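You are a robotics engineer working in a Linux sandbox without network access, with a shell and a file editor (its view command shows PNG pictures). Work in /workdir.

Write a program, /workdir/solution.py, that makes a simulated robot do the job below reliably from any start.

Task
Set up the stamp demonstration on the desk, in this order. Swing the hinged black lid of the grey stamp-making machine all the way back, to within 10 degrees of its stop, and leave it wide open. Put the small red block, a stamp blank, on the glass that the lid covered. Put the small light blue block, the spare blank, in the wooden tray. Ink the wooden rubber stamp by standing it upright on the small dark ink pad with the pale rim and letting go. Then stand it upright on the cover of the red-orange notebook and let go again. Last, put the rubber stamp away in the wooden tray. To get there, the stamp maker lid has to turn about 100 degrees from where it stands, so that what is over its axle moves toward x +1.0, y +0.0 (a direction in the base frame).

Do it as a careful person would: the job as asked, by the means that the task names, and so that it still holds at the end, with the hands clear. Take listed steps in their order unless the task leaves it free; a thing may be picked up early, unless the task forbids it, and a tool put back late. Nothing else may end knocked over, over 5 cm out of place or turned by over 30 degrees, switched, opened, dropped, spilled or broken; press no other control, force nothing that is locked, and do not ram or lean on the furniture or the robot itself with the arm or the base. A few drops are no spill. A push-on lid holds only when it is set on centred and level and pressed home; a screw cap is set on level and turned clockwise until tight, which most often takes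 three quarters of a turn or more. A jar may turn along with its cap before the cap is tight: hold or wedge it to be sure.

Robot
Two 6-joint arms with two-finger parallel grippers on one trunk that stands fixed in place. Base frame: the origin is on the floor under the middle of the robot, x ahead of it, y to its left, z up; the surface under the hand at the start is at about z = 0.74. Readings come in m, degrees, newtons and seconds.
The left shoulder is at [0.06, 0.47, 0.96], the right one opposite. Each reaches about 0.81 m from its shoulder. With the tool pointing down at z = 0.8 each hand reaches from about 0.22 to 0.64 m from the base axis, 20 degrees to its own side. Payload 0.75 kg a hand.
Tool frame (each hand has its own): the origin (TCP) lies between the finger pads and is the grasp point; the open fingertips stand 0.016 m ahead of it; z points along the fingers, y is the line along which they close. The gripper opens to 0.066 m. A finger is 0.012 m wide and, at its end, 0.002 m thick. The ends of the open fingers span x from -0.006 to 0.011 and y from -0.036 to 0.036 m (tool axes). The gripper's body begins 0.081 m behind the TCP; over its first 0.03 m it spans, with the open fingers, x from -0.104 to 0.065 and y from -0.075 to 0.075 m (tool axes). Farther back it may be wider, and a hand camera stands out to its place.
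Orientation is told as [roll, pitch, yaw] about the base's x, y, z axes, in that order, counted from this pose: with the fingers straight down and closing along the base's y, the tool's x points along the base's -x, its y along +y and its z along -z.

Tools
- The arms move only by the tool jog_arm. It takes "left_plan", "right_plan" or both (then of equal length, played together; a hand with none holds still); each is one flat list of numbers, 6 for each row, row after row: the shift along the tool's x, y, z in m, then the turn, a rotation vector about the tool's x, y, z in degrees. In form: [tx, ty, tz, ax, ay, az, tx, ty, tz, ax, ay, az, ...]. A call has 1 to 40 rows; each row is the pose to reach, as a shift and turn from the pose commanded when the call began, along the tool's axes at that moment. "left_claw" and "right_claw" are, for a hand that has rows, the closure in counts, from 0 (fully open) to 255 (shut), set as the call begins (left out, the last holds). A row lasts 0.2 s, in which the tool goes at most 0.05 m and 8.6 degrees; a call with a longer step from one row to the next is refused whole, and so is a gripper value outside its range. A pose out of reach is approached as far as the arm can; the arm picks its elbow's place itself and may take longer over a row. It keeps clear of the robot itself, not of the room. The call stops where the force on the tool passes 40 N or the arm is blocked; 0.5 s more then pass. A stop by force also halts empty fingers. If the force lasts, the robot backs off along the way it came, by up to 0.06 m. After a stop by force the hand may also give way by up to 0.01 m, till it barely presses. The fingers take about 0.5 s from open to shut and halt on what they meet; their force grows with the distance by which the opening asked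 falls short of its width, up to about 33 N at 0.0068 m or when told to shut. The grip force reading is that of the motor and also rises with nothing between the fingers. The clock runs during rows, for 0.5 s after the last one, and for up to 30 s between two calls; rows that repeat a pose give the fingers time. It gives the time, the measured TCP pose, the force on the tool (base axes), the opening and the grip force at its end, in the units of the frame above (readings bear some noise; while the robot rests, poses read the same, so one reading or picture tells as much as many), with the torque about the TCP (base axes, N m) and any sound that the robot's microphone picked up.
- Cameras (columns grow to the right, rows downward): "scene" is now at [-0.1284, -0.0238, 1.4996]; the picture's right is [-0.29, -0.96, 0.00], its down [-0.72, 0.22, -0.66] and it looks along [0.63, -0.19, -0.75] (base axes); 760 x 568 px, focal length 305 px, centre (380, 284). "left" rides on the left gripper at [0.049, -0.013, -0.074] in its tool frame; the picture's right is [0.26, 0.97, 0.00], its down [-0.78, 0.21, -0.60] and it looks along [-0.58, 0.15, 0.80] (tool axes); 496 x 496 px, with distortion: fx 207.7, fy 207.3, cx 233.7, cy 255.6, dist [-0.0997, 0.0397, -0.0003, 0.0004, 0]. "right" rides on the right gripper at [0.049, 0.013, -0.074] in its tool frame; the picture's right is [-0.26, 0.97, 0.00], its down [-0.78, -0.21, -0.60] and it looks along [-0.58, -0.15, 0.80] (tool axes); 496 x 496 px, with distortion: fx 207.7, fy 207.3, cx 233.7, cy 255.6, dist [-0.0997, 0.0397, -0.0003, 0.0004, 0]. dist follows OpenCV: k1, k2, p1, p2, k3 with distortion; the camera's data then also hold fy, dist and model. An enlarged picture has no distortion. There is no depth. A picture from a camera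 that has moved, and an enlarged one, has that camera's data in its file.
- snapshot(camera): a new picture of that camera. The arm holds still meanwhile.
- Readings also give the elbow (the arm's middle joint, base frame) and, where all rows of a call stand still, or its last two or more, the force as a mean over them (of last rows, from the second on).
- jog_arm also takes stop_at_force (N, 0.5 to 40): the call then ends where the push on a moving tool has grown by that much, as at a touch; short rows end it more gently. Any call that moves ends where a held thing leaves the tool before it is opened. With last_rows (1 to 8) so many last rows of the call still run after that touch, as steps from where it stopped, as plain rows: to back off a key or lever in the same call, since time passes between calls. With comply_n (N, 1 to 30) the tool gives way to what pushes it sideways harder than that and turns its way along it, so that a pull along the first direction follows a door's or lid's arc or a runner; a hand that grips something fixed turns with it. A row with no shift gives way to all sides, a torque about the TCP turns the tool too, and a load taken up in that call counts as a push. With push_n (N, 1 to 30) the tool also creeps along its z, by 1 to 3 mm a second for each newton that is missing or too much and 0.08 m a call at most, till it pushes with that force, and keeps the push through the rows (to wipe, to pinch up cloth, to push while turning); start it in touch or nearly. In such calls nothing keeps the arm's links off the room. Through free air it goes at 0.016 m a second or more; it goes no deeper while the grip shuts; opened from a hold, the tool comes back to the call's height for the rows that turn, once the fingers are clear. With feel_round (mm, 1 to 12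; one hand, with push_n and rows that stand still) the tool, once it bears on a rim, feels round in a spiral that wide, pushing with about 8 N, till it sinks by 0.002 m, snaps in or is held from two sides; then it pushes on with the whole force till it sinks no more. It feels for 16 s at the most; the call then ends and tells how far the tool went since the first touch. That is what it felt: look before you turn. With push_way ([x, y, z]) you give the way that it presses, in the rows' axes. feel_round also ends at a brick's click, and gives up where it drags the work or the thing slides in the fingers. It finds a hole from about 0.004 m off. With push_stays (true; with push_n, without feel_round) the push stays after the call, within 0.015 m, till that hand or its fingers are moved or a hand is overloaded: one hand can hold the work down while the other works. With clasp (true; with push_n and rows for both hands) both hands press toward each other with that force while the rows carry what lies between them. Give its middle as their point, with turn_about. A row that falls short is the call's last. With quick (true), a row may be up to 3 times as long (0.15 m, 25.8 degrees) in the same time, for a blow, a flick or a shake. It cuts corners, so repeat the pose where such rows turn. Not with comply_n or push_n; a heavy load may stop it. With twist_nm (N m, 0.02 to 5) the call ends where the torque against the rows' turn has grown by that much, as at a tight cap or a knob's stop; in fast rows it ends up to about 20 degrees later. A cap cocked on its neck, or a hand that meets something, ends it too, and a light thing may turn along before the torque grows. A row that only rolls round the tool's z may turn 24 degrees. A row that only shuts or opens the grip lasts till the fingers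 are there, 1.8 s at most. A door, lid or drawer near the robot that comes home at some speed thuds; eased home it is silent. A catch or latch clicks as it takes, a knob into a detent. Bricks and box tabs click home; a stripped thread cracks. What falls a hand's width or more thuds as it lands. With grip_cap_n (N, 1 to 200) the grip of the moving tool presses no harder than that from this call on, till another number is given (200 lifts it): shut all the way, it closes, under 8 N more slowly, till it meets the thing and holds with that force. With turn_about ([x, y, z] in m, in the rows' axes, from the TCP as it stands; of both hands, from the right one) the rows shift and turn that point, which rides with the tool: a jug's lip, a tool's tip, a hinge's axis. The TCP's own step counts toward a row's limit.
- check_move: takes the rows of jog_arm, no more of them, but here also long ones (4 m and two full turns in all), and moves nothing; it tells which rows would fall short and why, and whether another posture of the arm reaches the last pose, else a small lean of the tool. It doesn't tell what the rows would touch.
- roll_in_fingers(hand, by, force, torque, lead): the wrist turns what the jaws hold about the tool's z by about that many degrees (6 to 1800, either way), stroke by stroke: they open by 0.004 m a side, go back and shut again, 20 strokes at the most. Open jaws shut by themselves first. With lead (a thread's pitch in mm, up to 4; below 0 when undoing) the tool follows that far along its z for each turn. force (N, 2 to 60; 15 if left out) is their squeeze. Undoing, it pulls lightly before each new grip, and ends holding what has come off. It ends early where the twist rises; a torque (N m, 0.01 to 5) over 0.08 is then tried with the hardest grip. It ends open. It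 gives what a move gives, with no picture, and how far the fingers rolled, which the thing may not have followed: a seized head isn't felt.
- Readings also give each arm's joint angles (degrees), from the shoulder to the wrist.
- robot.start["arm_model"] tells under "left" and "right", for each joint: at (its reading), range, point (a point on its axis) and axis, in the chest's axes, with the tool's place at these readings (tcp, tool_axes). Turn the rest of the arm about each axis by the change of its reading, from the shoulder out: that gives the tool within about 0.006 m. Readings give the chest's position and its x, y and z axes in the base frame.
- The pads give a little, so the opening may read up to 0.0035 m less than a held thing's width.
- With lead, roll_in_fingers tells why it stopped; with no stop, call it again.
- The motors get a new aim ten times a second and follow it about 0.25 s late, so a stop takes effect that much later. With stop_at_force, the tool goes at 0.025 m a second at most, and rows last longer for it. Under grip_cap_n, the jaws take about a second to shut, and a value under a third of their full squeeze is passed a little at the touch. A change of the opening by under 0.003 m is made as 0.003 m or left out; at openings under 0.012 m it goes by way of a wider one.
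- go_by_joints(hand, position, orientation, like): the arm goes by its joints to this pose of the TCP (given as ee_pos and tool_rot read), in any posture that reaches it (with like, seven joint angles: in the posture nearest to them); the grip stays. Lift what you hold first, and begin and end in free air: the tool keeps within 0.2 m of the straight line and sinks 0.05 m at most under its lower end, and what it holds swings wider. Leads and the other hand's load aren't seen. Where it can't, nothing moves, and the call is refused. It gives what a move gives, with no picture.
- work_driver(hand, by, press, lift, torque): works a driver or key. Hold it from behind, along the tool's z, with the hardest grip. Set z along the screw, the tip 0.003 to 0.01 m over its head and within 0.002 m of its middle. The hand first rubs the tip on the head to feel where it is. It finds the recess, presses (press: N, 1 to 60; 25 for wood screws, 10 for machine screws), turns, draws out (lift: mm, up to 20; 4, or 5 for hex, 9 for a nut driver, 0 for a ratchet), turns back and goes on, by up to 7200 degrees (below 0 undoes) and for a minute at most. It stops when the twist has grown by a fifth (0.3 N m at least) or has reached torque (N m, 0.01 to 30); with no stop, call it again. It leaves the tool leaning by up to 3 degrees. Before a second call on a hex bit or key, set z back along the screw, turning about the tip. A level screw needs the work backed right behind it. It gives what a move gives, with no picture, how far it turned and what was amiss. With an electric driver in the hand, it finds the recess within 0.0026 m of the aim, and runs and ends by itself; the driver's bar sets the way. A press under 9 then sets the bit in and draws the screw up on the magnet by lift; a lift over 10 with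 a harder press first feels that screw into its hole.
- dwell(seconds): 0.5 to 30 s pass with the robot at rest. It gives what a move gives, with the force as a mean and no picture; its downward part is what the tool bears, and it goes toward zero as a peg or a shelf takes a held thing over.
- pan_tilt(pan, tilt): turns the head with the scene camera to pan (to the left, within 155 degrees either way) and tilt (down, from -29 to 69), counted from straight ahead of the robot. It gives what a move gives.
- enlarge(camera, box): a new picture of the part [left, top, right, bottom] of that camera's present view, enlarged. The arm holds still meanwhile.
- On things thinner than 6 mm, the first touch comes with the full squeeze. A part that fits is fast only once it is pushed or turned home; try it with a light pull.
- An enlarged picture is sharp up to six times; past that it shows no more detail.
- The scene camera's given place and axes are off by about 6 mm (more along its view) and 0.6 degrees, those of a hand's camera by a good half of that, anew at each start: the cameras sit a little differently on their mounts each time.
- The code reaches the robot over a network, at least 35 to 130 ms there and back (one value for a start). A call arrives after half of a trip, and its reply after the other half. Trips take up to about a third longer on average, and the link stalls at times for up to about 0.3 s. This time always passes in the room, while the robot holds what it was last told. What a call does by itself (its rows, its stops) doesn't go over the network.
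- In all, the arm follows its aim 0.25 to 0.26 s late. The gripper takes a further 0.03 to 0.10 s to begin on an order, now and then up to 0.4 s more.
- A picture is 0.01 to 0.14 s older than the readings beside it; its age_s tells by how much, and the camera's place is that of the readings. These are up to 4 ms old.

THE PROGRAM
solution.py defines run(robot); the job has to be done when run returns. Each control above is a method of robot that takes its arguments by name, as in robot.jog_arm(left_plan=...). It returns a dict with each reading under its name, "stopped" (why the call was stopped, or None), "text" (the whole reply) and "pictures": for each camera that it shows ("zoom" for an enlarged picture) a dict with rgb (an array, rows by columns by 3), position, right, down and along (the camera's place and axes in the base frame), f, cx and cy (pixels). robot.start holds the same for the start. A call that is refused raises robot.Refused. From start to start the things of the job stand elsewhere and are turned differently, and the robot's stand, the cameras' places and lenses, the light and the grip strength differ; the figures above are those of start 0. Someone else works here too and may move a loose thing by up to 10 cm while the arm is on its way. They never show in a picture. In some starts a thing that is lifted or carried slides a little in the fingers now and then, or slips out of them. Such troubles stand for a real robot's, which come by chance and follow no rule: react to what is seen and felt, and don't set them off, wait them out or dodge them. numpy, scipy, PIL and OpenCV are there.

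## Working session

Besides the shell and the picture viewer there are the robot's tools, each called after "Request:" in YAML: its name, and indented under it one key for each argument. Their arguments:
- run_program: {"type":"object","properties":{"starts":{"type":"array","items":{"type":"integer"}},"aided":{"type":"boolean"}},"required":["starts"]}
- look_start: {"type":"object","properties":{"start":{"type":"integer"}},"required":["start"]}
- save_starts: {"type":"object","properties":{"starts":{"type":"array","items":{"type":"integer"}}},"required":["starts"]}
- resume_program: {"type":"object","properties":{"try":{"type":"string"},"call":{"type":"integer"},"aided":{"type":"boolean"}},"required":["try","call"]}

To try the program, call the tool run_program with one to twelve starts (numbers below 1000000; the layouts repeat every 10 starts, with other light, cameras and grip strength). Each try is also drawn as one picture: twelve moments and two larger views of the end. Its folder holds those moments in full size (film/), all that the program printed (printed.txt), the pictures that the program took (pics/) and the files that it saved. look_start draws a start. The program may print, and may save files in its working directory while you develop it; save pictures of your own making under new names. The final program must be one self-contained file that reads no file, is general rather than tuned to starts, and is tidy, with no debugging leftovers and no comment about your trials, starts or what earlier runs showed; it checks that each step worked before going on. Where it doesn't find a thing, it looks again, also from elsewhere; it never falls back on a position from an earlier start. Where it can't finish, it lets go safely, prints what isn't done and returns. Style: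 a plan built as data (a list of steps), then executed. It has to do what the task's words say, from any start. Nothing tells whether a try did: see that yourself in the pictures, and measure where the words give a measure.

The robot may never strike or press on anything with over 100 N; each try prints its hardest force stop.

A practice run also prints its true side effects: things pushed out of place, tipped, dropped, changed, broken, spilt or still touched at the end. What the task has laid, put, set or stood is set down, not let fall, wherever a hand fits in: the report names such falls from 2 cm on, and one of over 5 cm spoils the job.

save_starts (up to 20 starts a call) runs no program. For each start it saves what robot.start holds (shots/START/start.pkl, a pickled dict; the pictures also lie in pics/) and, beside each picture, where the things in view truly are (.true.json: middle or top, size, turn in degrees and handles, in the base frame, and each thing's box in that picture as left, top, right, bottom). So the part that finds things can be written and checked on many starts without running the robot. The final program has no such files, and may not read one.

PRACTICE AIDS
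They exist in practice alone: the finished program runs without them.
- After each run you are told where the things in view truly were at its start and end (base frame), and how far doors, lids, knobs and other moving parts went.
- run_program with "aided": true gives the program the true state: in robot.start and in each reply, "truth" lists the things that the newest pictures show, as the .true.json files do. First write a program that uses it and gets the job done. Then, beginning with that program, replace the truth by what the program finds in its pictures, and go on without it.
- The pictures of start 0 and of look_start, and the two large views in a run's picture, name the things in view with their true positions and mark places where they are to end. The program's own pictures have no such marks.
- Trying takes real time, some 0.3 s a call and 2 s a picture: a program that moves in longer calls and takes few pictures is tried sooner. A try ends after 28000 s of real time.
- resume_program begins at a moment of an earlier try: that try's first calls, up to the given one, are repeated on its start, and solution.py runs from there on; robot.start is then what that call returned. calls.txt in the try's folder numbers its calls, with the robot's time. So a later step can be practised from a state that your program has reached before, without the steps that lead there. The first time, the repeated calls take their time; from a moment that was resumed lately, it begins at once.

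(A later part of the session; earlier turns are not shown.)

Request:
run_program:
  starts: [0]
  aided: true

```text
start 0: the program ran to its end; ended at 7 s after 11 calls; force stops 0; side effects: none; picture: runs/002_start0/film.png
truly, at the start (base frame, m): stamp maker lid middle [0.571, -0.13, 0.872], turned to -0.0 degrees (shut 0.0, open 100.0); self-inking stamp blank middle [0.465, -0.306, 0.759], turned 7.0 degrees; self-inking stamp blank middle [0.641, -0.313, 0.759], turned 49.0 degrees; finished work tray middle [0.531, 0.137, 0.752], turned -152.0 degrees; rubber stamp middle [0.375, -0.398, 0.777], turned -167.0 degrees; ink pad middle [0.31, -0.011, 0.747], turned 114.0 degrees; pocket notebook middle [0.276, -0.224, 0.744], turned -179.0 degrees; flash key of the stamp maker middle [0.48, -0.218, 0.835], slid to -0.0 (shut 0.0, open 0.004); order clipboard middle [0.39, 0.39, 0.744], turned -90.0 degrees
truly, at the end (base frame, m): stamp maker lid middle [0.571, -0.13, 0.872], turned to -0.0 degrees (shut 0.0, open 100.0); self-inking stamp blank middle [0.465, -0.306, 0.759], turned 7.0 degrees; self-inking stamp blank middle [0.641, -0.313, 0.759], turned 49.0 degrees; finished work tray middle [0.531, 0.137, 0.752], turned -152.0 degrees; rubber stamp middle [0.375, -0.398, 0.777], turned -167.0 degrees; ink pad middle [0.31, -0.011, 0.747], turned 114.0 degrees; pocket notebook middle [0.276, -0.224, 0.744], turned -179.0 degrees; flash key of the stamp maker middle [0.48, -0.218, 0.835], slid to -0.0 (shut 0.0, open 0.004); stamp maker middle [0.57, -0.13, 0.815], turned -90.0 degrees; stamp maker plug middle [0.78, -0.2, 0.761], turned -90.0 degrees; order clipboard middle [0.39, 0.39, 0.744], turned -90.0 degrees
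truly, parts that move: stamp maker lid turns from 0 (shut) to 100 (open) degrees: -0 at the start, -0 to -0 on the way, -0 at the end; flash key of the stamp maker slides from 0 (shut) to 4 (open) mm: -0 at the start, -0 to -0 on the way, -0 at the end; stamp maker power switch turns from -25 (shut) to 25 (open) degrees: -25 at the start, -25 to -25 on the way, -25 at the end
r_force', 'right_joint angles', 'right_elbow', 'chest position', 'chest axes', 'head pan, tilt', 'truth']
== pt
time: 5.4
left_ee_pos: [0.3004, 0.4699, 1.1739]
left_tool_rot: [0.0, 0.5, 0.1]
left_ft_force: [-1.6, -1.4, -2.9]
left_torque: [0.05, -0.23, 0.06]
left_finger_gap: 0.0659
left_gripper_force: 0.0
left_joint angles: [0.1, -18.1, 0.0, 86.6, 0.0, 112.1, 0.1]
left_elbow: [0.0233, 0.47, 1.264]
right_ee_pos: [0.3984, -0.2831, 0.9696]
right_tool_rot: [0.0, 0.0, 0.0]
right_ft_force: [-2.9, -0.4, 3.3]
right_torque: [-0.06, 0.24, -0.05]
right_finger_gap: 0.0659
right_gripper_force: 0.0
right_joint angles: [28.9, 7.4, 0.0, 98.2, 0.0, 74.5, 28.8]
right_elbow: [0.1451, -0.4229, 1.2501]
chest position: [0.0, 0.0, 0.9599]
chest axes: [[1.0, 0.0, 0.0], [0.0, 1.0, 0.0], [0.0, 0.0, 1.0]]
head pan, tilt: [-0.1, 60.0]
[] ['stopped', 'time', 'left_ee_pos', 'left_tool_rot', 'left_ft_force', 'left_torque', 'left_finger_gap', 'left_gripper_force', 'left_joint angles', 'left_elbow', 'right_ee_pos', 'right_tool_rot', 'right_ft_force', 'right_torque', 'right_finger_gap', 'right_gripper_force', 'right_joint angles', 'right_elbow', 'chest position', 'chest axes', 'head pan, tilt', 'truth']
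== jog
time: 6.6
left_ee_pos: [0.3004, 0.4699, 1.1739]
left_tool_rot: [0.0, 0.5, 0.1]
left_ft_force: [-2.0, -0.8, -1.7]
left_mean force: [-1.36, -1.02, -1.86]
left_torque: [0.03, -0.24, 0.09]
left_finger_gap: 0.0659
left_gripper_force: 0.0
left_joint angles: [0.1, -18.1, 0.0, 86.6, 0.0, 112.1, 0.1]
left_elbow: [0.0233, 0.47, 1.264]
right_ee_pos: [0.3991, -0.2837, 0.9695]
right_tool_rot: [0.0, -0.1, 0.0]
right_ft_force: [-1.1, -1.1, 5.0]
right_mean force: [-0.91, -0.05, 4.25]
right_torque: [0.03, 0.2, 0.02]
right_finger_gap: 0.0
right_gripper_force: 25.8
right_joint angles: [28.8, 7.4, 0.0, 98.2, 0.0, 74.4, 28.7]
right_elbow: [0.1459, -0.4231, 1.2497]
right joints allow a turn about the tool's z of: [140.0, -200.0]
chest position: [0.0, 0.0, 0.9599]
chest axes: [[1.0, 0.0, 0.0], [0.0, 1.0, 0.0], [0.0, 0.0, 1.0]]
head pan, tilt: [-0.1, 60.1]
[] ['stopped', 'time', 'left_ee_pos', 'left_tool_rot', 'left_ft_force', 'left_mean force', 'left_torque', 'left_finger_gap', 'left_gripper_force', 'left_joint angles', 'left_elbow', 'right_ee_pos', 'right_tool_rot', 'right_ft_force', 'right_mean force', 'right_torque', 'right_finger_gap', 'right_gripper_force', 'right_joint angles', 'right_elbow', "right joints allow a turn about the tool's z of", 'chest position', 'chest axes', 'head pan, tilt', 'truth']
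```

```bash
cd /workdir; ls runs/002_start0 runs/002_start0/pics; cat runs/002_start0/calls.txt; grep -v '^left_\|^chest\|^head' runs/002_start0/printed.txt | cut -c1-420 | head -70
```

```text
runs/002_start0:
calls.txt
film
film.png
pics
printed.txt
solution.py

runs/002_start0/pics:
000_left.json
000_left.png
000_right.json
000_right.png
000_scene.json
000_scene.png
001_zoom.json
001_zoom.png
002_zoom.json
002_zoom.png
003_zoom.json
003_zoom.png
006_right.json
006_right.png
007_zoom.json
007_zoom.png
012_right.json
012_right.png
1 0.1 s enlarge
2 0.2 s enlarge
3 0.3 s enlarge
4 0.4 s check_move
5 2.2 s jog_arm
6 2.4 s snapshot
7 2.5 s enlarge
8 4.1 s dwell
9 5.4 s pan_tilt
10 6.6 s jog_arm
11 6.7 s snapshot
['Refused', 'start']
== enl
4.73 times; it has an f, cx and cy of its own
['zoom'] ['stopped', '4.73 times; it has an f, cx and cy of its own', 'truth']
{'position': array([-0.1284, -0.0238,  1.4996]), 'right': array([-0.29 , -0.957,  0.   ]), 'down': array([-0.718 ,  0.2176, -0.6611]), 'along': array([ 0.6327, -0.1917, -0.7503]), 'f': 1445.3, 'cx': 474.7, 'cy': 350.3, 'age_s': 0.048, 'rgb': (568, 760, 3)}
{'position': array([-0.1284, -0.0238,  1.4996]), 'right': array([-0.29 , -0.957,  0.   ]), 'down': array([-0.718 ,  0.2176, -0.6611]), 'along': array([ 0.6327, -0.1917, -0.7503]), 'f': 1734.3, 'cx': 124.4, 'cy': 306.7, 'age_s': 0.044, 'rgb': (568, 760, 3)}
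{'position': array([-0.1284, -0.0239,  1.4996]), 'right': array([-0.29 , -0.957,  0.   ]), 'down': array([-0.718 ,  0.2176, -0.6611]), 'along': array([ 0.6327, -0.1917, -0.7503]), 'f': 825.9, 'cx': 434.1, 'cy': 227.2, 'age_s': 0.031, 'rgb': (568, 760, 3)}
== check
right hand would fall short: row 2 (row 2: the arm is stretched; short by 0.217 m and 0.0 degrees; no clear posture reaches the last pose from here)
[] ['stopped', 'right hand would fall short', 'truth']
== jog
time: 2.2
right_ee_pos: [0.3982, -0.2829, 0.9721]
right_tool_rot: [0.1, -0.1, 0.0]
right_ft_force: [1.4, 0.8, 5.6]
right_torque: [-0.08, 0.35, -0.05]
right_finger_gap: 0.0659
right_gripper_force: 0.0
right_joint angles: [29.0, 7.2, 0.0, 98.0, 0.0, 74.8, 28.9]
right_elbow: [0.1442, -0.4232, 1.2499]
right joints allow a turn about the tool's z of: [140.0, -200.0]
[] ['stopped', 'time', 'left_ee_pos', 'left_tool_rot', 'left_ft_force', 'left_torque', 'left_finger_gap', 'left_gripper_force', 'left_joint angles', 'left_elbow', 'right_ee_pos', 'right_tool_rot', 'right_ft_force', 'right_torque', 'right_finger_gap', 'right_gripper_force', 'right_joint angles', 'right_elbow', "right joints allow a turn about the tool's z of", 'chest position', 'chest axes', 'head pan, tilt', 'truth']
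== snap
taken
['right'] ['stopped', 'taken', 'truth']
{'position': array([ 0.3487, -0.2707,  1.0453]), 'right': array([0.2547, 0.967 , 0.0034]), 'down': array([ 0.7746, -0.2061,  0.598 ]), 'along': array([ 0.5789, -0.1498, -0.8015]), 'f': 322.0, 'cx': 221.3, 'cy': 339.9, 'age_s': 0.023, 'rgb': (496, 496, 3)}
== dwell
time: 4.1
right_ee_pos: [0.3984, -0.283, 0.9701]
right_tool_rot: [0.0, -0.1, 0.0]
right_ft_force: [-1.7, 0.4, 3.7]
right_mean force: [0.35, 1.14, 5.92]
right_torque: [-0.12, 0.33, -0.03]
right_finger_gap: 0.0659
right_gripper_force: 0.1
right_joint angles: [28.9, 7.3, 0.0, 98.1, 0.0, 74.5, 28.8]
right_elbow: [0.1451, -0.4229, 1.2501]
[] ['stopped', 'time', 'left_ee_pos', 'left_tool_rot', 'left_ft_force', 'left_mean force', 'left_torque', 'left_finger_gap', 'left_gripper_force', 'left_joint angles', 'left_elbow', 'right_ee_pos', 'right_tool_rot', 'right_ft_force', 'right_mean force', 'right_torque', 'right_finger_gap', 'right_gripper_force', 'right_joint angles', 'right_elbow', 'chest position', 'chest axes', 'head pan, tilt', 'truth']
== pt
time: 5.4
right_ee_pos: [0.3984, -0.2831, 0.9696]
right_tool_rot: [0.0, 0.0, 0.0]
right_ft_force: [-2.9, -0.4, 3.3]
right_torque: [-0.06, 0.24, -0.05]
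right_finger_gap: 0.0659
right_gripper_force: 0.0
right_joint angles: [28.9, 7.4, 0.0, 98.2, 0.0, 74.5, 28.8]
right_elbow: [0.1451, -0.4229, 1.2501]
[] ['stopped', 'time', 'left_ee_pos', 'left_tool_rot', 'left_ft_force', 'left_torque', 'left_finger_gap', 'left_gripper_force', 'left_joint angles', 'left_elbow', 'right_ee_pos', 'right_tool_rot', 'right_ft_force', 'right_torque', 'right_finger_gap', 'right_gripper_force', 'right_joint angles', 'right_elbow', 'chest position', 'chest axes', 'head pan, tilt', 'truth']
== jog
time: 6.6
right_ee_pos: [0.3991, -0.2837, 0.9695]
right_tool_rot: [0.0, -0.1, 0.0]
right_ft_force: [-1.1, -1.1, 5.0]
right_mean force: [-0.91, -0.05, 4.25]
right_torque: [0.03, 0.2, 0.02]
right_finger_gap: 0.0
right_gripper_force: 25.8
right_joint angles: [28.8, 7.4, 0.0, 98.2, 0.0, 74.4, 28.7]
right_elbow: [0.1459, -0.4231, 1.2497]
right joints allow a turn about the tool's z of: [140.0, -200.0]
[] ['stopped', 'time', 'left_ee_pos', 'left_tool_rot', 'left_ft_force', 'left_mean force', 'left_torque', 'left_finger_gap', 'left_gripper_force', 'left_joint angles', 'left_elbow', 'right_ee_pos', 'right_tool_rot', 'right_ft_force', 'right_mean force', 'right_torque', 'right_finger_gap', 'right_gripper_force', 'right_joint angles', 'right_elbow', "right joints allow a turn about the tool's z of", 'chest position', '
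```

```bash
cd /workdir; python3 -c "
from PIL import Image
d='runs/002_start0/pics/'
W=Image.new('RGB',(1520,568+496))
W.paste(Image.open(d+'001_zoom.png'),(0,0));W.paste(Image.open(d+'002_zoom.png'),(760,0))
W.paste(Image.open(d+'006_right.png'),(0,568));W.paste(Image.open(d+'007_zoom.png'),(500,568));W.paste(Image.open(d+'012_right.png'),(1000,568))
W.save('tmp/a.png')"
```

```text
(no output)
```

View /workdir/tmp/a.png

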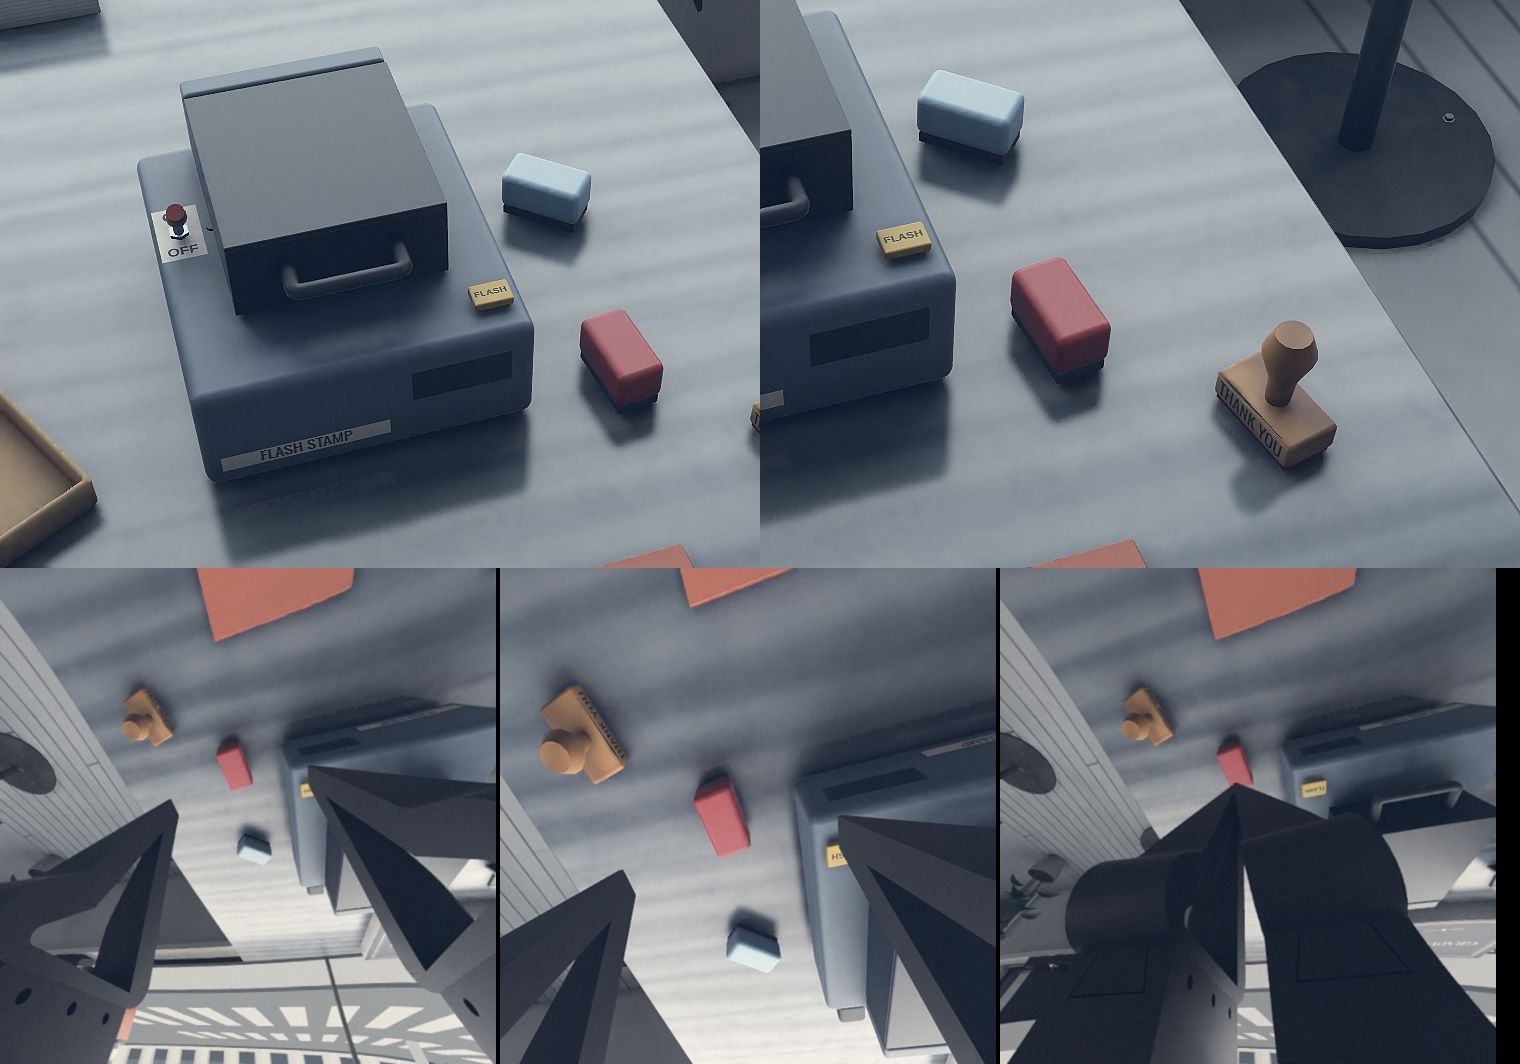

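```bash
mkdir -p /workdir/dev && cd /workdir/dev && cat > base0.py <<'EOF'
import numpy as np, pickle, time
from scipy.spatial.transform import Rotation as Rot
DOWN = np.diag([-1.0, 1.0, -1.0])
def rot(v): return Rot.from_rotvec(v).as_matrix()
def rotvec(R): return Rot.from_matrix(R).as_rotvec()
def Rz(a): return rot([0,0,np.radians(a)])
def Ry(a): return rot([0,np.radians(a),0])
def Rx(a): return rot([np.radians(a),0,0])
def ori(az, tilt, spin=0):
    return Rz(az) @ Ry(-tilt) @ Rz(spin) @ DOWN
SH={'left':np.array([0.06,0.47,0.96]),'right':np.array([0.06,-0.47,0.96])}
def azim(hand,p):
    d=np.asarray(p)-SH[hand]; return np.degrees(np.arctan2(d[1],d[0]))
class Bot:
    def __init__(s, robot):
        s.robot=robot; s.r=robot.start; s.log=[]
        s.cmd={h:s.pose(h) for h in SH}
    def pose(s,h):
        return np.array(s.r[h+'_ee_pos']), Rot.from_euler('xyz',s.r[h+'_tool_rot'],degrees=True).as_matrix()@DOWN
    def go(s,h,way,claw=None,step=0.04,turn=7.0,hold=1,**kw):
        p0,R0=s.cmd[h]; pts=[]
        p,R=p0,R0
        for q,S in way:
            q=np.asarray(q,float); w=rotvec(R.T@S)
            n=max(1,int(np.ceil(max(np.linalg.norm(q-p)/step,np.degrees(np.linalg.norm(w))/turn))))
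            pts+=[(p+(q-p)*i/n,R@rot(w*i/n)) for i in range(1,n+1)]
            p,R=q,S
        pts+=[pts[-1]]*hold
        while pts:
            part,pts=pts[:40],pts[40:]
            p0,R0=s.cmd[h]
            rows=[float(x) for q,S in part for x in (*(R0.T@(q-p0)),*np.degrees(rotvec(R0.T@S)))]
            a={h+'_plan':rows}
            if claw is not None: a[h+'_claw']=claw
            s.r=s.robot.jog_arm(**a,**kw)
            s.cmd[h]=part[-1]
            if s.r['stopped']:
                print('STOPPED',s.r['stopped']); s.cmd[h]=s.pose(h); break
        s.say(h)
        return s.r
    def say(s,h):
        p,R=s.pose(h); q,S=s.cmd[h]
        print(h,'t',s.r['time'],'p',p,'err',np.round((p-q)*1000,1),np.round(np.degrees(rotvec(R@S.T)),1),'F',s.r[h+'_ft_force'],'gap',s.r[h+'_finger_gap'],s.r[h+'_gripper_force'],'q',s.r[h+'_joint angles'])
    def snap(s,cam,tag='',box=None):
        r=s.robot.enlarge(camera=cam,box=box) if box else s.robot.snapshot(camera=cam)
        pic=r['pictures']['zoom' if box else cam]
        s.log.append(dict(cam=cam,tag=tag,pic=pic,truth=r.get('truth'),read={k:v for k,v in s.r.items() if k not in('pictures','text','truth')},cmd=dict(s.cmd)))
        return r
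    def zoom(s,p,half,tag=''):
        c=s.robot.start['pictures']['scene']; d=np.asarray(p)-c['position']
        z=d@c['along']; u=c['cx']+c['f']*d@c['right']/z; v=c['cy']+c['f']*d@c['down']/z; w=c['f']*half/z
        return s.snap('scene',tag,[int(max(0,u-w*1.33)),int(max(0,v-w)),int(min(760,u+w*1.33)),int(min(568,v+w))])
    def save(s):
        pickle.dump(s.log,open('log.pkl','wb'))
def truth(r,name):
    t=r['truth']; t=t['things'] if isinstance(t,dict) else t
    return [x for x in t if x['name']==name]
EOF
cat > exp1.py <<'EOF'
def run(robot):
    b=Bot(robot)
    print(robot.start['truth'])
    h='right'
    b.snap(h,'start')
    poses=[((0.36,-0.25,1.0),0,0),((0.36,-0.25,0.93),0,0),((0.36,-0.25,0.93),0,60),((0.36,-0.25,0.93),0,-60),((0.36,-0.25,0.93),30,0),
           ((0.36,-0.25,0.93),55,0),((0.36,-0.2,0.93),40,80),((0.36,-0.2,0.93),40,-80),((0.52,-0.3,0.92),0,0),((0.6,-0.3,0.92),30,0),((0.36,0.0,0.92),0,0),((0.38,0.06,0.9),45,0),((0.36,-0.25,1.0),0,0)]
    for p,t,sp in poses:
        b.go(h,[(p,ori(azim(h,p),t,sp))],hold=3)
        r=b.snap(h,f'{p} {t} {sp}')
        if t==55 or (t==40 and sp==80) or sp==60: b.zoom(np.array(p)+[-0.03,-0.02,0.06],0.16,'grip')
    print(r['truth'])
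    b.go(h,[((0.3,-0.45,1.1),ori(0,0))])
    h='left'
    b.snap(h,'start')
    for p,t,sp in [((0.4,0.15,1.0),0,0),((0.4,0.12,0.9),0,0),((0.4,0.12,0.9),0,60),((0.4,0.12,0.9),0,-60),((0.5,0.14,0.9),25,0),((0.33,0.0,0.9),0,0),((0.3,-0.12,0.92),45,0),((0.4,0.15,1.0),0,0)]:
        b.go(h,[(p,ori(azim(h,p),t,sp))],hold=3)
        r=b.snap(h,f'{p} {t} {sp}')
    b.save()
EOF
cat base0.py exp1.py > ../solution.py
```

```text
(no output)
```

Request:
run_program:
  starts: [0,10]
  aided: true

```text
start 0: the program ran to its end; ended at 58 s after 48 calls; force stops 0; side effects: none; picture: runs/003_start0/film.png
truly, at the start (base frame, m): stamp maker lid middle [0.571, -0.13, 0.872], turned to -0.0 degrees (shut 0.0, open 100.0); self-inking stamp blank middle [0.465, -0.306, 0.759], turned 7.0 degrees; self-inking stamp blank middle [0.641, -0.313, 0.759], turned 49.0 degrees; finished work tray middle [0.531, 0.137, 0.752], turned -152.0 degrees; rubber stamp middle [0.375, -0.398, 0.777], turned -167.0 degrees; ink pad middle [0.31, -0.011, 0.747], turned 114.0 degrees; pocket notebook middle [0.276, -0.224, 0.744], turned -179.0 degrees; flash key of the stamp maker middle [0.48, -0.218, 0.835], slid to -0.0 (shut 0.0, open 0.004); order clipboard middle [0.39, 0.39, 0.744], turned -90.0 degrees
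truly, at the end (base frame, m): stamp maker lid middle [0.571, -0.13, 0.872], turned to -0.0 degrees (shut 0.0, open 100.0); self-inking stamp blank middle [0.465, -0.306, 0.759], turned 7.0 degrees; self-inking stamp blank middle [0.641, -0.313, 0.759], turned 49.0 degrees; finished work tray middle [0.531, 0.137, 0.752], turned -152.0 degrees; rubber stamp middle [0.375, -0.398, 0.777], turned -167.0 degrees; ink pad middle [0.31, -0.011, 0.747], turned 114.0 degrees; pocket notebook middle [0.276, -0.224, 0.744], turned -179.0 degrees; flash key of the stamp maker middle [0.48, -0.218, 0.835], slid to -0.0 (shut 0.0, open 0.004); stamp maker middle [0.57, -0.13, 0.815], turned -90.0 degrees; stamp maker power switch middle [0.59, -0.038, 0.85], turned to -25.0 degrees (shut -25.0, open 25.0); order clipboard middle [0.39, 0.39, 0.744], turned -90.0 degrees; stamp offer sign middle [0.81, 0.352, 1.05], turned -78.0 degrees
truly, parts that move: stamp maker lid turns from 0 (shut) to 100 (open) degrees: -0 at the start, -0 to -0 on the way, -0 at the end; flash key of the stamp maker slides from 0 (shut) to 4 (open) mm: -0 at the start, -0 to -0 on the way, -0 at the end; stamp maker power switch turns from -25 (shut) to 25 (open) degrees: -25 at the start, -25 to -25 on the way, -25 at the end
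 [0.375, -0.398, 0.777], 'size': [0.064, 0.034, 0.074], 'yaw': -167.0, 'tilt': 0, 'foot_top_z': [0.74, 0.814]}, {'name': 'ink pad', 'centre': [0.31, -0.011, 0.747], 'size': [0.085, 0.06, 0.015], 'yaw': 114.0, 'tilt': 0, 'foot_top_z': [0.74, 0.755]}, {'name': 'pocket notebook', 'centre': [0.276, -0.224, 0.744], 'size': [0.09, 0.14, 0.008], 'yaw': -179.0, 'tilt': 0, 'foot_top_z': [0.74, 0.748]}, {'name': 'flash key of the stamp maker', 'centre': [0.48, -0.218, 0.835], 'handles': [[0.48, -0.218, 0.838]], 'moves': 'slides', 'axis': [0.0, 0.0, -1.0], 'now': -0.0, 'shut_open': [0.0, 0.004]}, {'name': 'stamp maker', 'centre': [0.57, -0.13, 0.815], 'size': [0.22, 0.24, 0.15], 'yaw': -90.0, 'tilt': 0, 'foot_top_z': [0.74, 0.89]}, {'name': 'stamp maker power switch', 'centre': [0.59, -0.038, 0.85], 'handles': [[0.588, -0.038, 0.856]], 'moves': 'turns', 'axis': [0.0, 1.0, 0.0], 'pivot': [0.6, -0.038, 0.83], 'now': -25.0, 'shut_open': [-25.0, 25.0]}, {'name': 'order clipboard', 'centre': [0.39, 0.39, 0.744], 'size': [0.24, 0.3, 0.008], 'yaw': -90.0, 'tilt': 0, 'foot_top_z': [0.74, 0.748]}]
right t 32.6 p [ 0.3579 -0.1982  0.9442] err [  57.9  251.8 -155.8] [ 23.3 -65.8  37.3] F [8.9, 9.0, -8.0] gap 0.0659 0.1 q [43.7, -2.9, 0.0, 147.6, -174.9, 33.0, 175.0]
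left t 35.9 p [0.3973 0.1524 0.9942] err [-2.7  2.4 -5.8] [0.8 0.5 0.4] F [-13.4, 13.1, -5.5] gap 0.0659 0.1 q [43.4, 21.9, 0.0, 72.3, -0.3, 86.7, 0.5]
left t 37.8 p [0.4032 0.119  0.9019] err [ 3.2 -1.   1.9] [ 0.2 -0.4  0.2] F [4.0, -3.2, 6.7] gap 0.0659 0.1 q [45.8, 30.5, 0.0, 76.3, -0.5, 73.2, 0.3]
left t 41.0 p [0.401  0.1207 0.8972] err [ 1.   0.7 -2.8] [ 0.4 -0.1 -0.4] F [5.2, -6.7, 3.6] gap 0.0659 0.1 q [45.8, 30.5, 0.0, 77.3, -0.3, 72.6, 59.7]
left t 45.9 p [0.4003 0.1221 0.8967] err [ 0.3  2.1 -3.3] [0.8 0.2 0.1] F [-3.0, 3.3, 0.9] gap 0.0659 0.1 q [45.8, 30.5, 0.0, 77.3, -0.5, 72.9, -59.7]
left t 49.4 p [0.5    0.1405 0.8828] err [  0.    0.5 -17.2] [ 1.5  1.2 -0.2] F [16.7, -13.2, -1.0] gap 0.0659 0.0 q [36.9, 29.4, 0.0, 85.4, -0.5, 42.1, 0.0]
left t 51.9 p [0.3307 0.0037 0.8968] err [ 0.7  3.7 -3.2] [ 1.  -0.3  0.2] F [-14.6, 24.8, -3.1] gap 0.0659 0.1 q [60.2, 42.1, 0.0, 56.7, -0.8, 81.9, 0.4]
left t 54.6 p [ 0.3012 -0.1173  0.898 ] err [  1.2   2.7 -22. ] [2.1 0.2 0.1] F [7.7, -17.2, -0.9] gap 0.0659 0.0 q [67.8, 36.2, 0.0, 78.0, -1.2, 22.9, 0.7]
left t 57.5 p [0.4015 0.152  0.9863] err [  1.5   2.  -13.7] [ 1.4  1.  -0.1] F [-7.6, 6.4, -8.6] gap 0.0659 0.0 q [43.1, 23.4, 0.0, 71.6, -0.3, 86.8, -0.4]

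start 10: the program ran to its end; ended at 56 s after 48 calls; force stops 0; side effects: none; picture: runs/003_start10/film.png
truly, at the start (base frame, m): stamp maker lid middle [0.571, -0.13, 0.872], turned to -0.0 degrees (shut 0.0, open 100.0); self-inking stamp blank middle [0.465, -0.306, 0.759], turned 7.0 degrees; self-inking stamp blank middle [0.641, -0.313, 0.759], turned 49.0 degrees; finished work tray middle [0.531, 0.137, 0.752], turned -152.0 degrees; rubber stamp middle [0.375, -0.398, 0.777], turned -167.0 degrees; ink pad middle [0.31, -0.011, 0.747], turned 114.0 degrees; pocket notebook middle [0.276, -0.224, 0.744], turned -179.0 degrees; flash key of the stamp maker middle [0.48, -0.218, 0.835], slid to -0.0 (shut 0.0, open 0.004); order clipboard middle [0.39, 0.39, 0.744], turned -90.0 degrees
truly, at the end (base frame, m): stamp maker lid middle [0.571, -0.13, 0.872], turned to -0.0 degrees (shut 0.0, open 100.0); self-inking stamp blank middle [0.465, -0.306, 0.759], turned 7.0 degrees; self-inking stamp blank middle [0.641, -0.313, 0.759], turned 49.0 degrees; finished work tray middle [0.531, 0.137, 0.752], turned -152.0 degrees; rubber stamp middle [0.375, -0.398, 0.777], turned -167.0 degrees; ink pad middle [0.31, -0.011, 0.747], turned 114.0 degrees; pocket notebook middle [0.276, -0.224, 0.744], turned -179.0 degrees; flash key of the stamp maker middle [0.48, -0.218, 0.835], slid to -0.0 (shut 0.0, open 0.004); stamp maker middle [0.57, -0.13, 0.815], turned -90.0 degrees; stamp maker power switch middle [0.59, -0.038, 0.85], turned to -25.0 degrees (shut -25.0, open 25.0); order clipboard middle [0.39, 0.39, 0.744], turned -90.0 degrees
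truly, parts that move: stamp maker lid turns from 0 (shut) to 100 (open) degrees: -0 at the start, -0 to -0 on the way, -0 at the end; flash key of the stamp maker slides from 0 (shut) to 4 (open) mm: -0 at the start, -0 to -0 on the way, -0 at the end; stamp maker power switch turns from -25 (shut) to 25 (open) degrees: -25 at the start, -25 to -25 on the way, -25 at the end
'centre': [0.375, -0.398, 0.777], 'size': [0.064, 0.034, 0.074], 'yaw': -167.0, 'tilt': 0, 'foot_top_z': [0.74, 0.814]}, {'name': 'ink pad', 'centre': [0.31, -0.011, 0.747], 'size': [0.085, 0.06, 0.015], 'yaw': 114.0, 'tilt': 0, 'foot_top_z': [0.74, 0.755]}, {'name': 'pocket notebook', 'centre': [0.276, -0.224, 0.744], 'size': [0.09, 0.14, 0.008], 'yaw': -179.0, 'tilt': 0, 'foot_top_z': [0.74, 0.748]}, {'name': 'flash key of the stamp maker', 'centre': [0.48, -0.218, 0.835], 'handles': [[0.48, -0.218, 0.838]], 'moves': 'slides', 'axis': [0.0, 0.0, -1.0], 'now': -0.0, 'shut_open': [0.0, 0.004]}, {'name': 'stamp maker', 'centre': [0.57, -0.13, 0.815], 'size': [0.22, 0.24, 0.15], 'yaw': -90.0, 'tilt': 0, 'foot_top_z': [0.74, 0.89]}, {'name': 'stamp maker power switch', 'centre': [0.59, -0.038, 0.85], 'handles': [[0.588, -0.038, 0.856]], 'moves': 'turns', 'axis': [0.0, 1.0, 0.0], 'pivot': [0.6, -0.038, 0.83], 'now': -25.0, 'shut_open': [-25.0, 25.0]}, {'name': 'order clipboard', 'centre': [0.39, 0.39, 0.744], 'size': [0.24, 0.3, 0.008], 'yaw': -90.0, 'tilt': 0, 'foot_top_z': [0.74, 0.748]}]
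right t 31.0 p [ 0.3598 -0.1995  0.9457] err [  59.8  250.5 -154.3] [ 23.2 -65.6  37.4] F [8.2, 9.8, -7.7] gap 0.066 0.0 q [43.1, -3.3, 0.0, 147.3, -176.0, 32.2, 175.6]
left t 34.2 p [0.3989 0.1532 0.9987] err [-1.1  3.2 -1.3] [1.  0.5 0.7] F [-14.4, 14.0, -4.9] gap 0.066 0.1 q [43.2, 22.1, 0.0, 71.1, -0.3, 87.8, 0.6]
left t 36.0 p [0.4021 0.1209 0.903 ] err [2.1 0.9 3. ] [ 0.4 -0.1  0.3] F [4.3, -3.3, 6.8] gap 0.066 0.2 q [45.7, 30.2, 0.0, 76.6, -0.4, 73.4, 0.2]
left t 39.1 p [0.4019 0.1214 0.8999] err [ 1.9  1.4 -0.1] [ 0.4 -0.2 -0.2] F [1.1, -1.9, 3.5] gap 0.066 0.0 q [45.7, 30.2, 0.0, 77.1, -0.4, 72.8, 59.8]
left t 43.9 p [0.4017 0.1218 0.8984] err [ 1.7  1.8 -1.6] [ 0.6 -0.1  0.3] F [-4.4, 4.3, 0.5] gap 0.066 0.0 q [45.7, 30.4, 0.0, 77.1, -0.5, 72.8, -59.6]
left t 47.6 p [0.499  0.1405 0.8825] err [ -1.    0.5 -17.5] [ 1.6  1.3 -0.3] F [15.3, -12.4, -2.0] gap 0.066 0.2 q [37.0, 29.3, 0.0, 85.5, -0.5, 42.2, -0.1]
left t 50.0 p [0.3321 0.0047 0.8953] err [ 2.1  4.7 -4.7] [ 0.7 -0.4  0.2] F [-12.9, 24.0, -2.8] gap 0.066 0.0 q [59.9, 41.9, 0.0, 57.4, -0.7, 81.2, 0.1]
left t 52.6 p [ 0.3025 -0.117   0.8967] err [  2.5   3.  -23.3] [2.5 0.3 0.1] F [8.4, -18.8, -2.0] gap 0.066 0.0 q [67.7, 36.4, 0.0, 77.7, -1.1, 23.4, 0.5]
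left t 55.4 p [0.3989 0.1503 0.9834] err [ -1.1   0.3 -16.6] [ 1.6  1.3 -0. ] F [-5.0, 4.2, -9.7] gap 0.066 0.0 q [43.5, 23.5, 0.0, 71.9, -0.3, 86.6, 0.2]
```

```bash
cd /workdir; ls runs/003_start0; grep '^right\|^STOP' runs/003_start0/printed.txt | cut -c1-200; cat > dev/sheet.py <<'EOF'
import sys, pickle, numpy as np, cv2
def sheet(ims, out, cols=4, w=380):
    ims=[cv2.resize(i,(w,int(i.shape[0]*w/i.shape[1])),interpolation=cv2.INTER_AREA) for i in ims]
    h=max(i.shape[0] for i in ims); rows=(len(ims)+cols-1)//cols
    W=np.zeros((rows*h,cols*w,3),np.uint8)
    for k,i in enumerate(ims): W[k//cols*h:k//cols*h+i.shape[0],k%cols*w:k%cols*w+w]=i
    cv2.imwrite(out,W[...,::-1])
EOF
python3 -c "
import sys; sys.path.insert(0,'dev')
from sheet import *
L=pickle.load(open('runs/003_start0/log.pkl','rb'))
sheet([l['pic']['rgb'] for l in L if l['tag']=='grip'],'tmp/a.png',3,560)
"
```

```text
calls.txt
film
film.png
log.pkl
pics
printed.txt
solution.py
right t 2.5 p [ 0.3597 -0.2523  1.0041] err [-0.3 -2.3  4.1] [ 0.3 -0.5  0.1] F [-1.6, 0.5, 3.7] gap 0.0659 0.1 q [36.1, 2.6, 0.0, 97.6, -0.1, 79.2, -0.4]
right t 4.2 p [ 0.3614 -0.2515  0.9359] err [ 1.4 -1.5  5.9] [ 0.3 -0.5  0.1] F [0.0, 1.5, 6.7] gap 0.0659 0.1 q [36.0, 6.6, 0.0, 106.1, -0.1, 66.8, -0.4]
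right t 7.3 p [ 0.3606 -0.2504  0.9325] err [ 0.6 -0.4  2.5] [ 0.1 -0.2 -0.2] F [-2.1, -0.4, 2.3] gap 0.0659 0.1 q [36.2, 7.0, 0.0, 106.2, -0.1, 66.6, -59.9]
right t 12.4 p [ 0.3601 -0.2496  0.9323] err [0.1 0.4 2.3] [ 0.1 -0.4  0. ] F [-2.6, -2.6, 2.5] gap 0.0659 0.0 q [36.3, 7.0, 0.0, 106.2, -0.1, 66.4, 60.0]
right t 15.7 p [ 0.36   -0.2498  0.9237] err [ 0.   0.2 -6.3] [-0.6  0.7  0.1] F [10.8, 10.0, -2.0] gap 0.0659 0.1 q [36.3, -6.5, 0.0, 130.2, -0.1, 27.2, -0.1]
right t 17.8 p [ 0.3607 -0.2497  0.9273] err [ 0.7  0.3 -2.7] [-0.4  0.6  0. ] F [9.3, 4.5, -2.7] gap 0.0659 0.0 q [36.2, -9.6, 0.0, 147.3, -0.5, -11.9, 0.4]
right t 21.9 p [ 0.3595 -0.2024  0.9316] err [-0.5 -2.4  1.6] [ 1.7  1.2 -0.9] F [-2.0, -15.3, -2.8] gap 0.0659 0.2 q [41.0, -5.1, 0.0, 132.0, -173.0, -12.9, 94.5]
right t 25.1 p [ 0.3597 -0.2017  0.9324] err [-0.3 -1.7  2.4] [-36.5 -34.   60.5] F [1.0, -13.5, -1.0] gap 0.0659 0.0 q [41.1, -5.1, 0.0, 131.8, -173.1, -13.2, 174.1]
right t 26.0 p [ 0.3599 -0.2016  0.9319] err [-160.1   98.4   11.9] [ 22.2 -33.8  19.6] F [0.2, -18.3, -2.8] gap 0.0659 0.1 q [41.1, -5.0, 0.0, 131.7, -173.1, -13.2, 174.1]
right t 27.4 p [ 0.3819 -0.1926  0.9533] err [-218.1  107.4   33.3] [ 10.6 -17.   23.5] F [2.4, -1.7, 5.2] gap 0.0659 0.1 q [40.0, -4.9, 0.0, 132.3, -149.2, -3.2, 149.0]
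right t 28.9 p [ 0.3594 -0.1812  0.9421] err [  -0.6 -181.2   22.1] [ 37.3 -29.2 -13.7] F [14.7, -9.9, -7.2] gap 0.0659 0.2 q [43.6, -4.9, 0.0, 133.2, -170.5, -4.5, 171.5]
right t 30.6 p [ 0.3769 -0.148   0.9679] err [  -3.1 -208.    67.9] [ 24.  -21.  -13.9] F [1.0, 0.0, 7.3] gap 0.0659 0.1 q [46.7, 3.9, 0.0, 139.7, -175.8, 40.5, 175.8]
right t 31.7 p [ 0.3606 -0.1901  0.9498] err [  0.6  59.9 -50.2] [ 42.9 -54.3   6.1] F [7.8, 8.3, -10.1] gap 0.0659 0.0 q [44.0, -2.6, 0.0, 146.1, -175.9, 32.6, 175.9]
right t 32.6 p [ 0.3579 -0.1982  0.9442] err [  57.9  251.8 -155.8] [ 23.3 -65.8  37.3] F [8.9, 9.0, -8.0] gap 0.0659 0.1 q [43.7, -2.9, 0.0, 147.6, -174.9, 33.0, 175.0]
```

View /workdir/tmp/a.png

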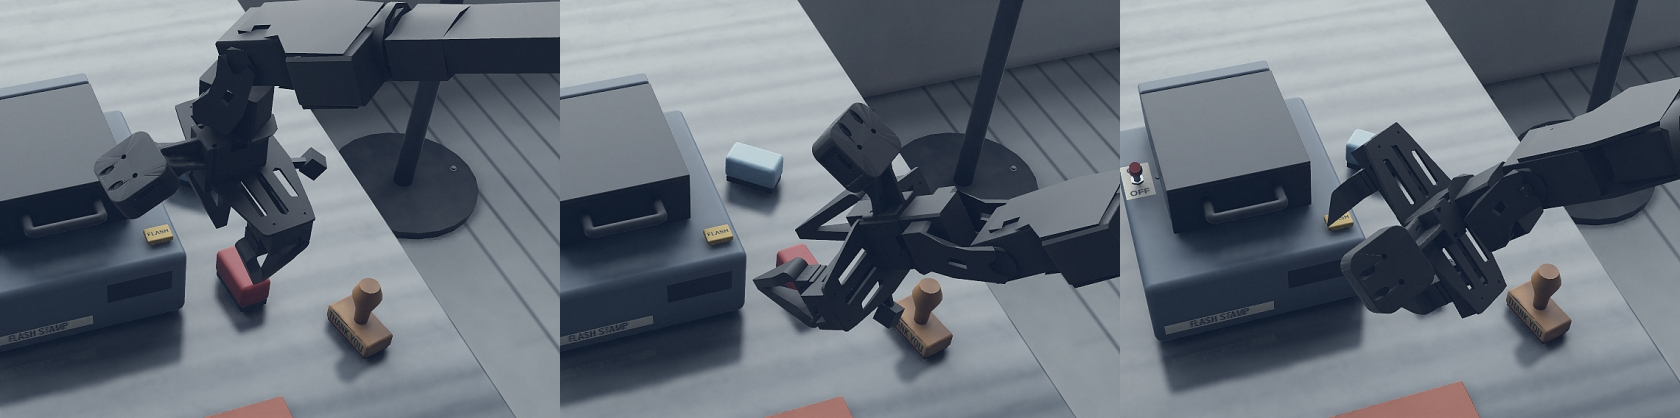

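```bash
cd /workdir; cat > dev/col.py <<'EOF'
import sys; sys.path.insert(0,'dev')
from sheet import *
import json
ims=[]
for s in range(20):
    st=pickle.load(open(f'shots/{s}/start.pkl','rb'))
    ims.append(st['pictures']['right']['rgb'][:300])
sheet(ims,'tmp/a.png',4,400)
ims=[]
for s in range(20):
    st=pickle.load(open(f'shots/{s}/start.pkl','rb'))
    c=st['pictures']['scene']
    xs,ys=np.meshgrid(np.arange(0.85,0.12,-0.003),np.arange(0.42,-0.62,-0.003),indexing='ij')
    P=np.stack([xs,ys,0*xs+0.75],-1)-c['position']; z=P@c['along']
    u=c['cx']+c['f']*(P@c['right'])/z; v=c['cy']+c['f']*(P@c['down'])/z
    ims.append(cv2.remap(c['rgb'],u.astype('f4'),v.astype('f4'),cv2.INTER_LINEAR))
sheet(ims,'tmp/b.png',5,320)
EOF
python3 dev/col.py
```

```text
(no output)
```

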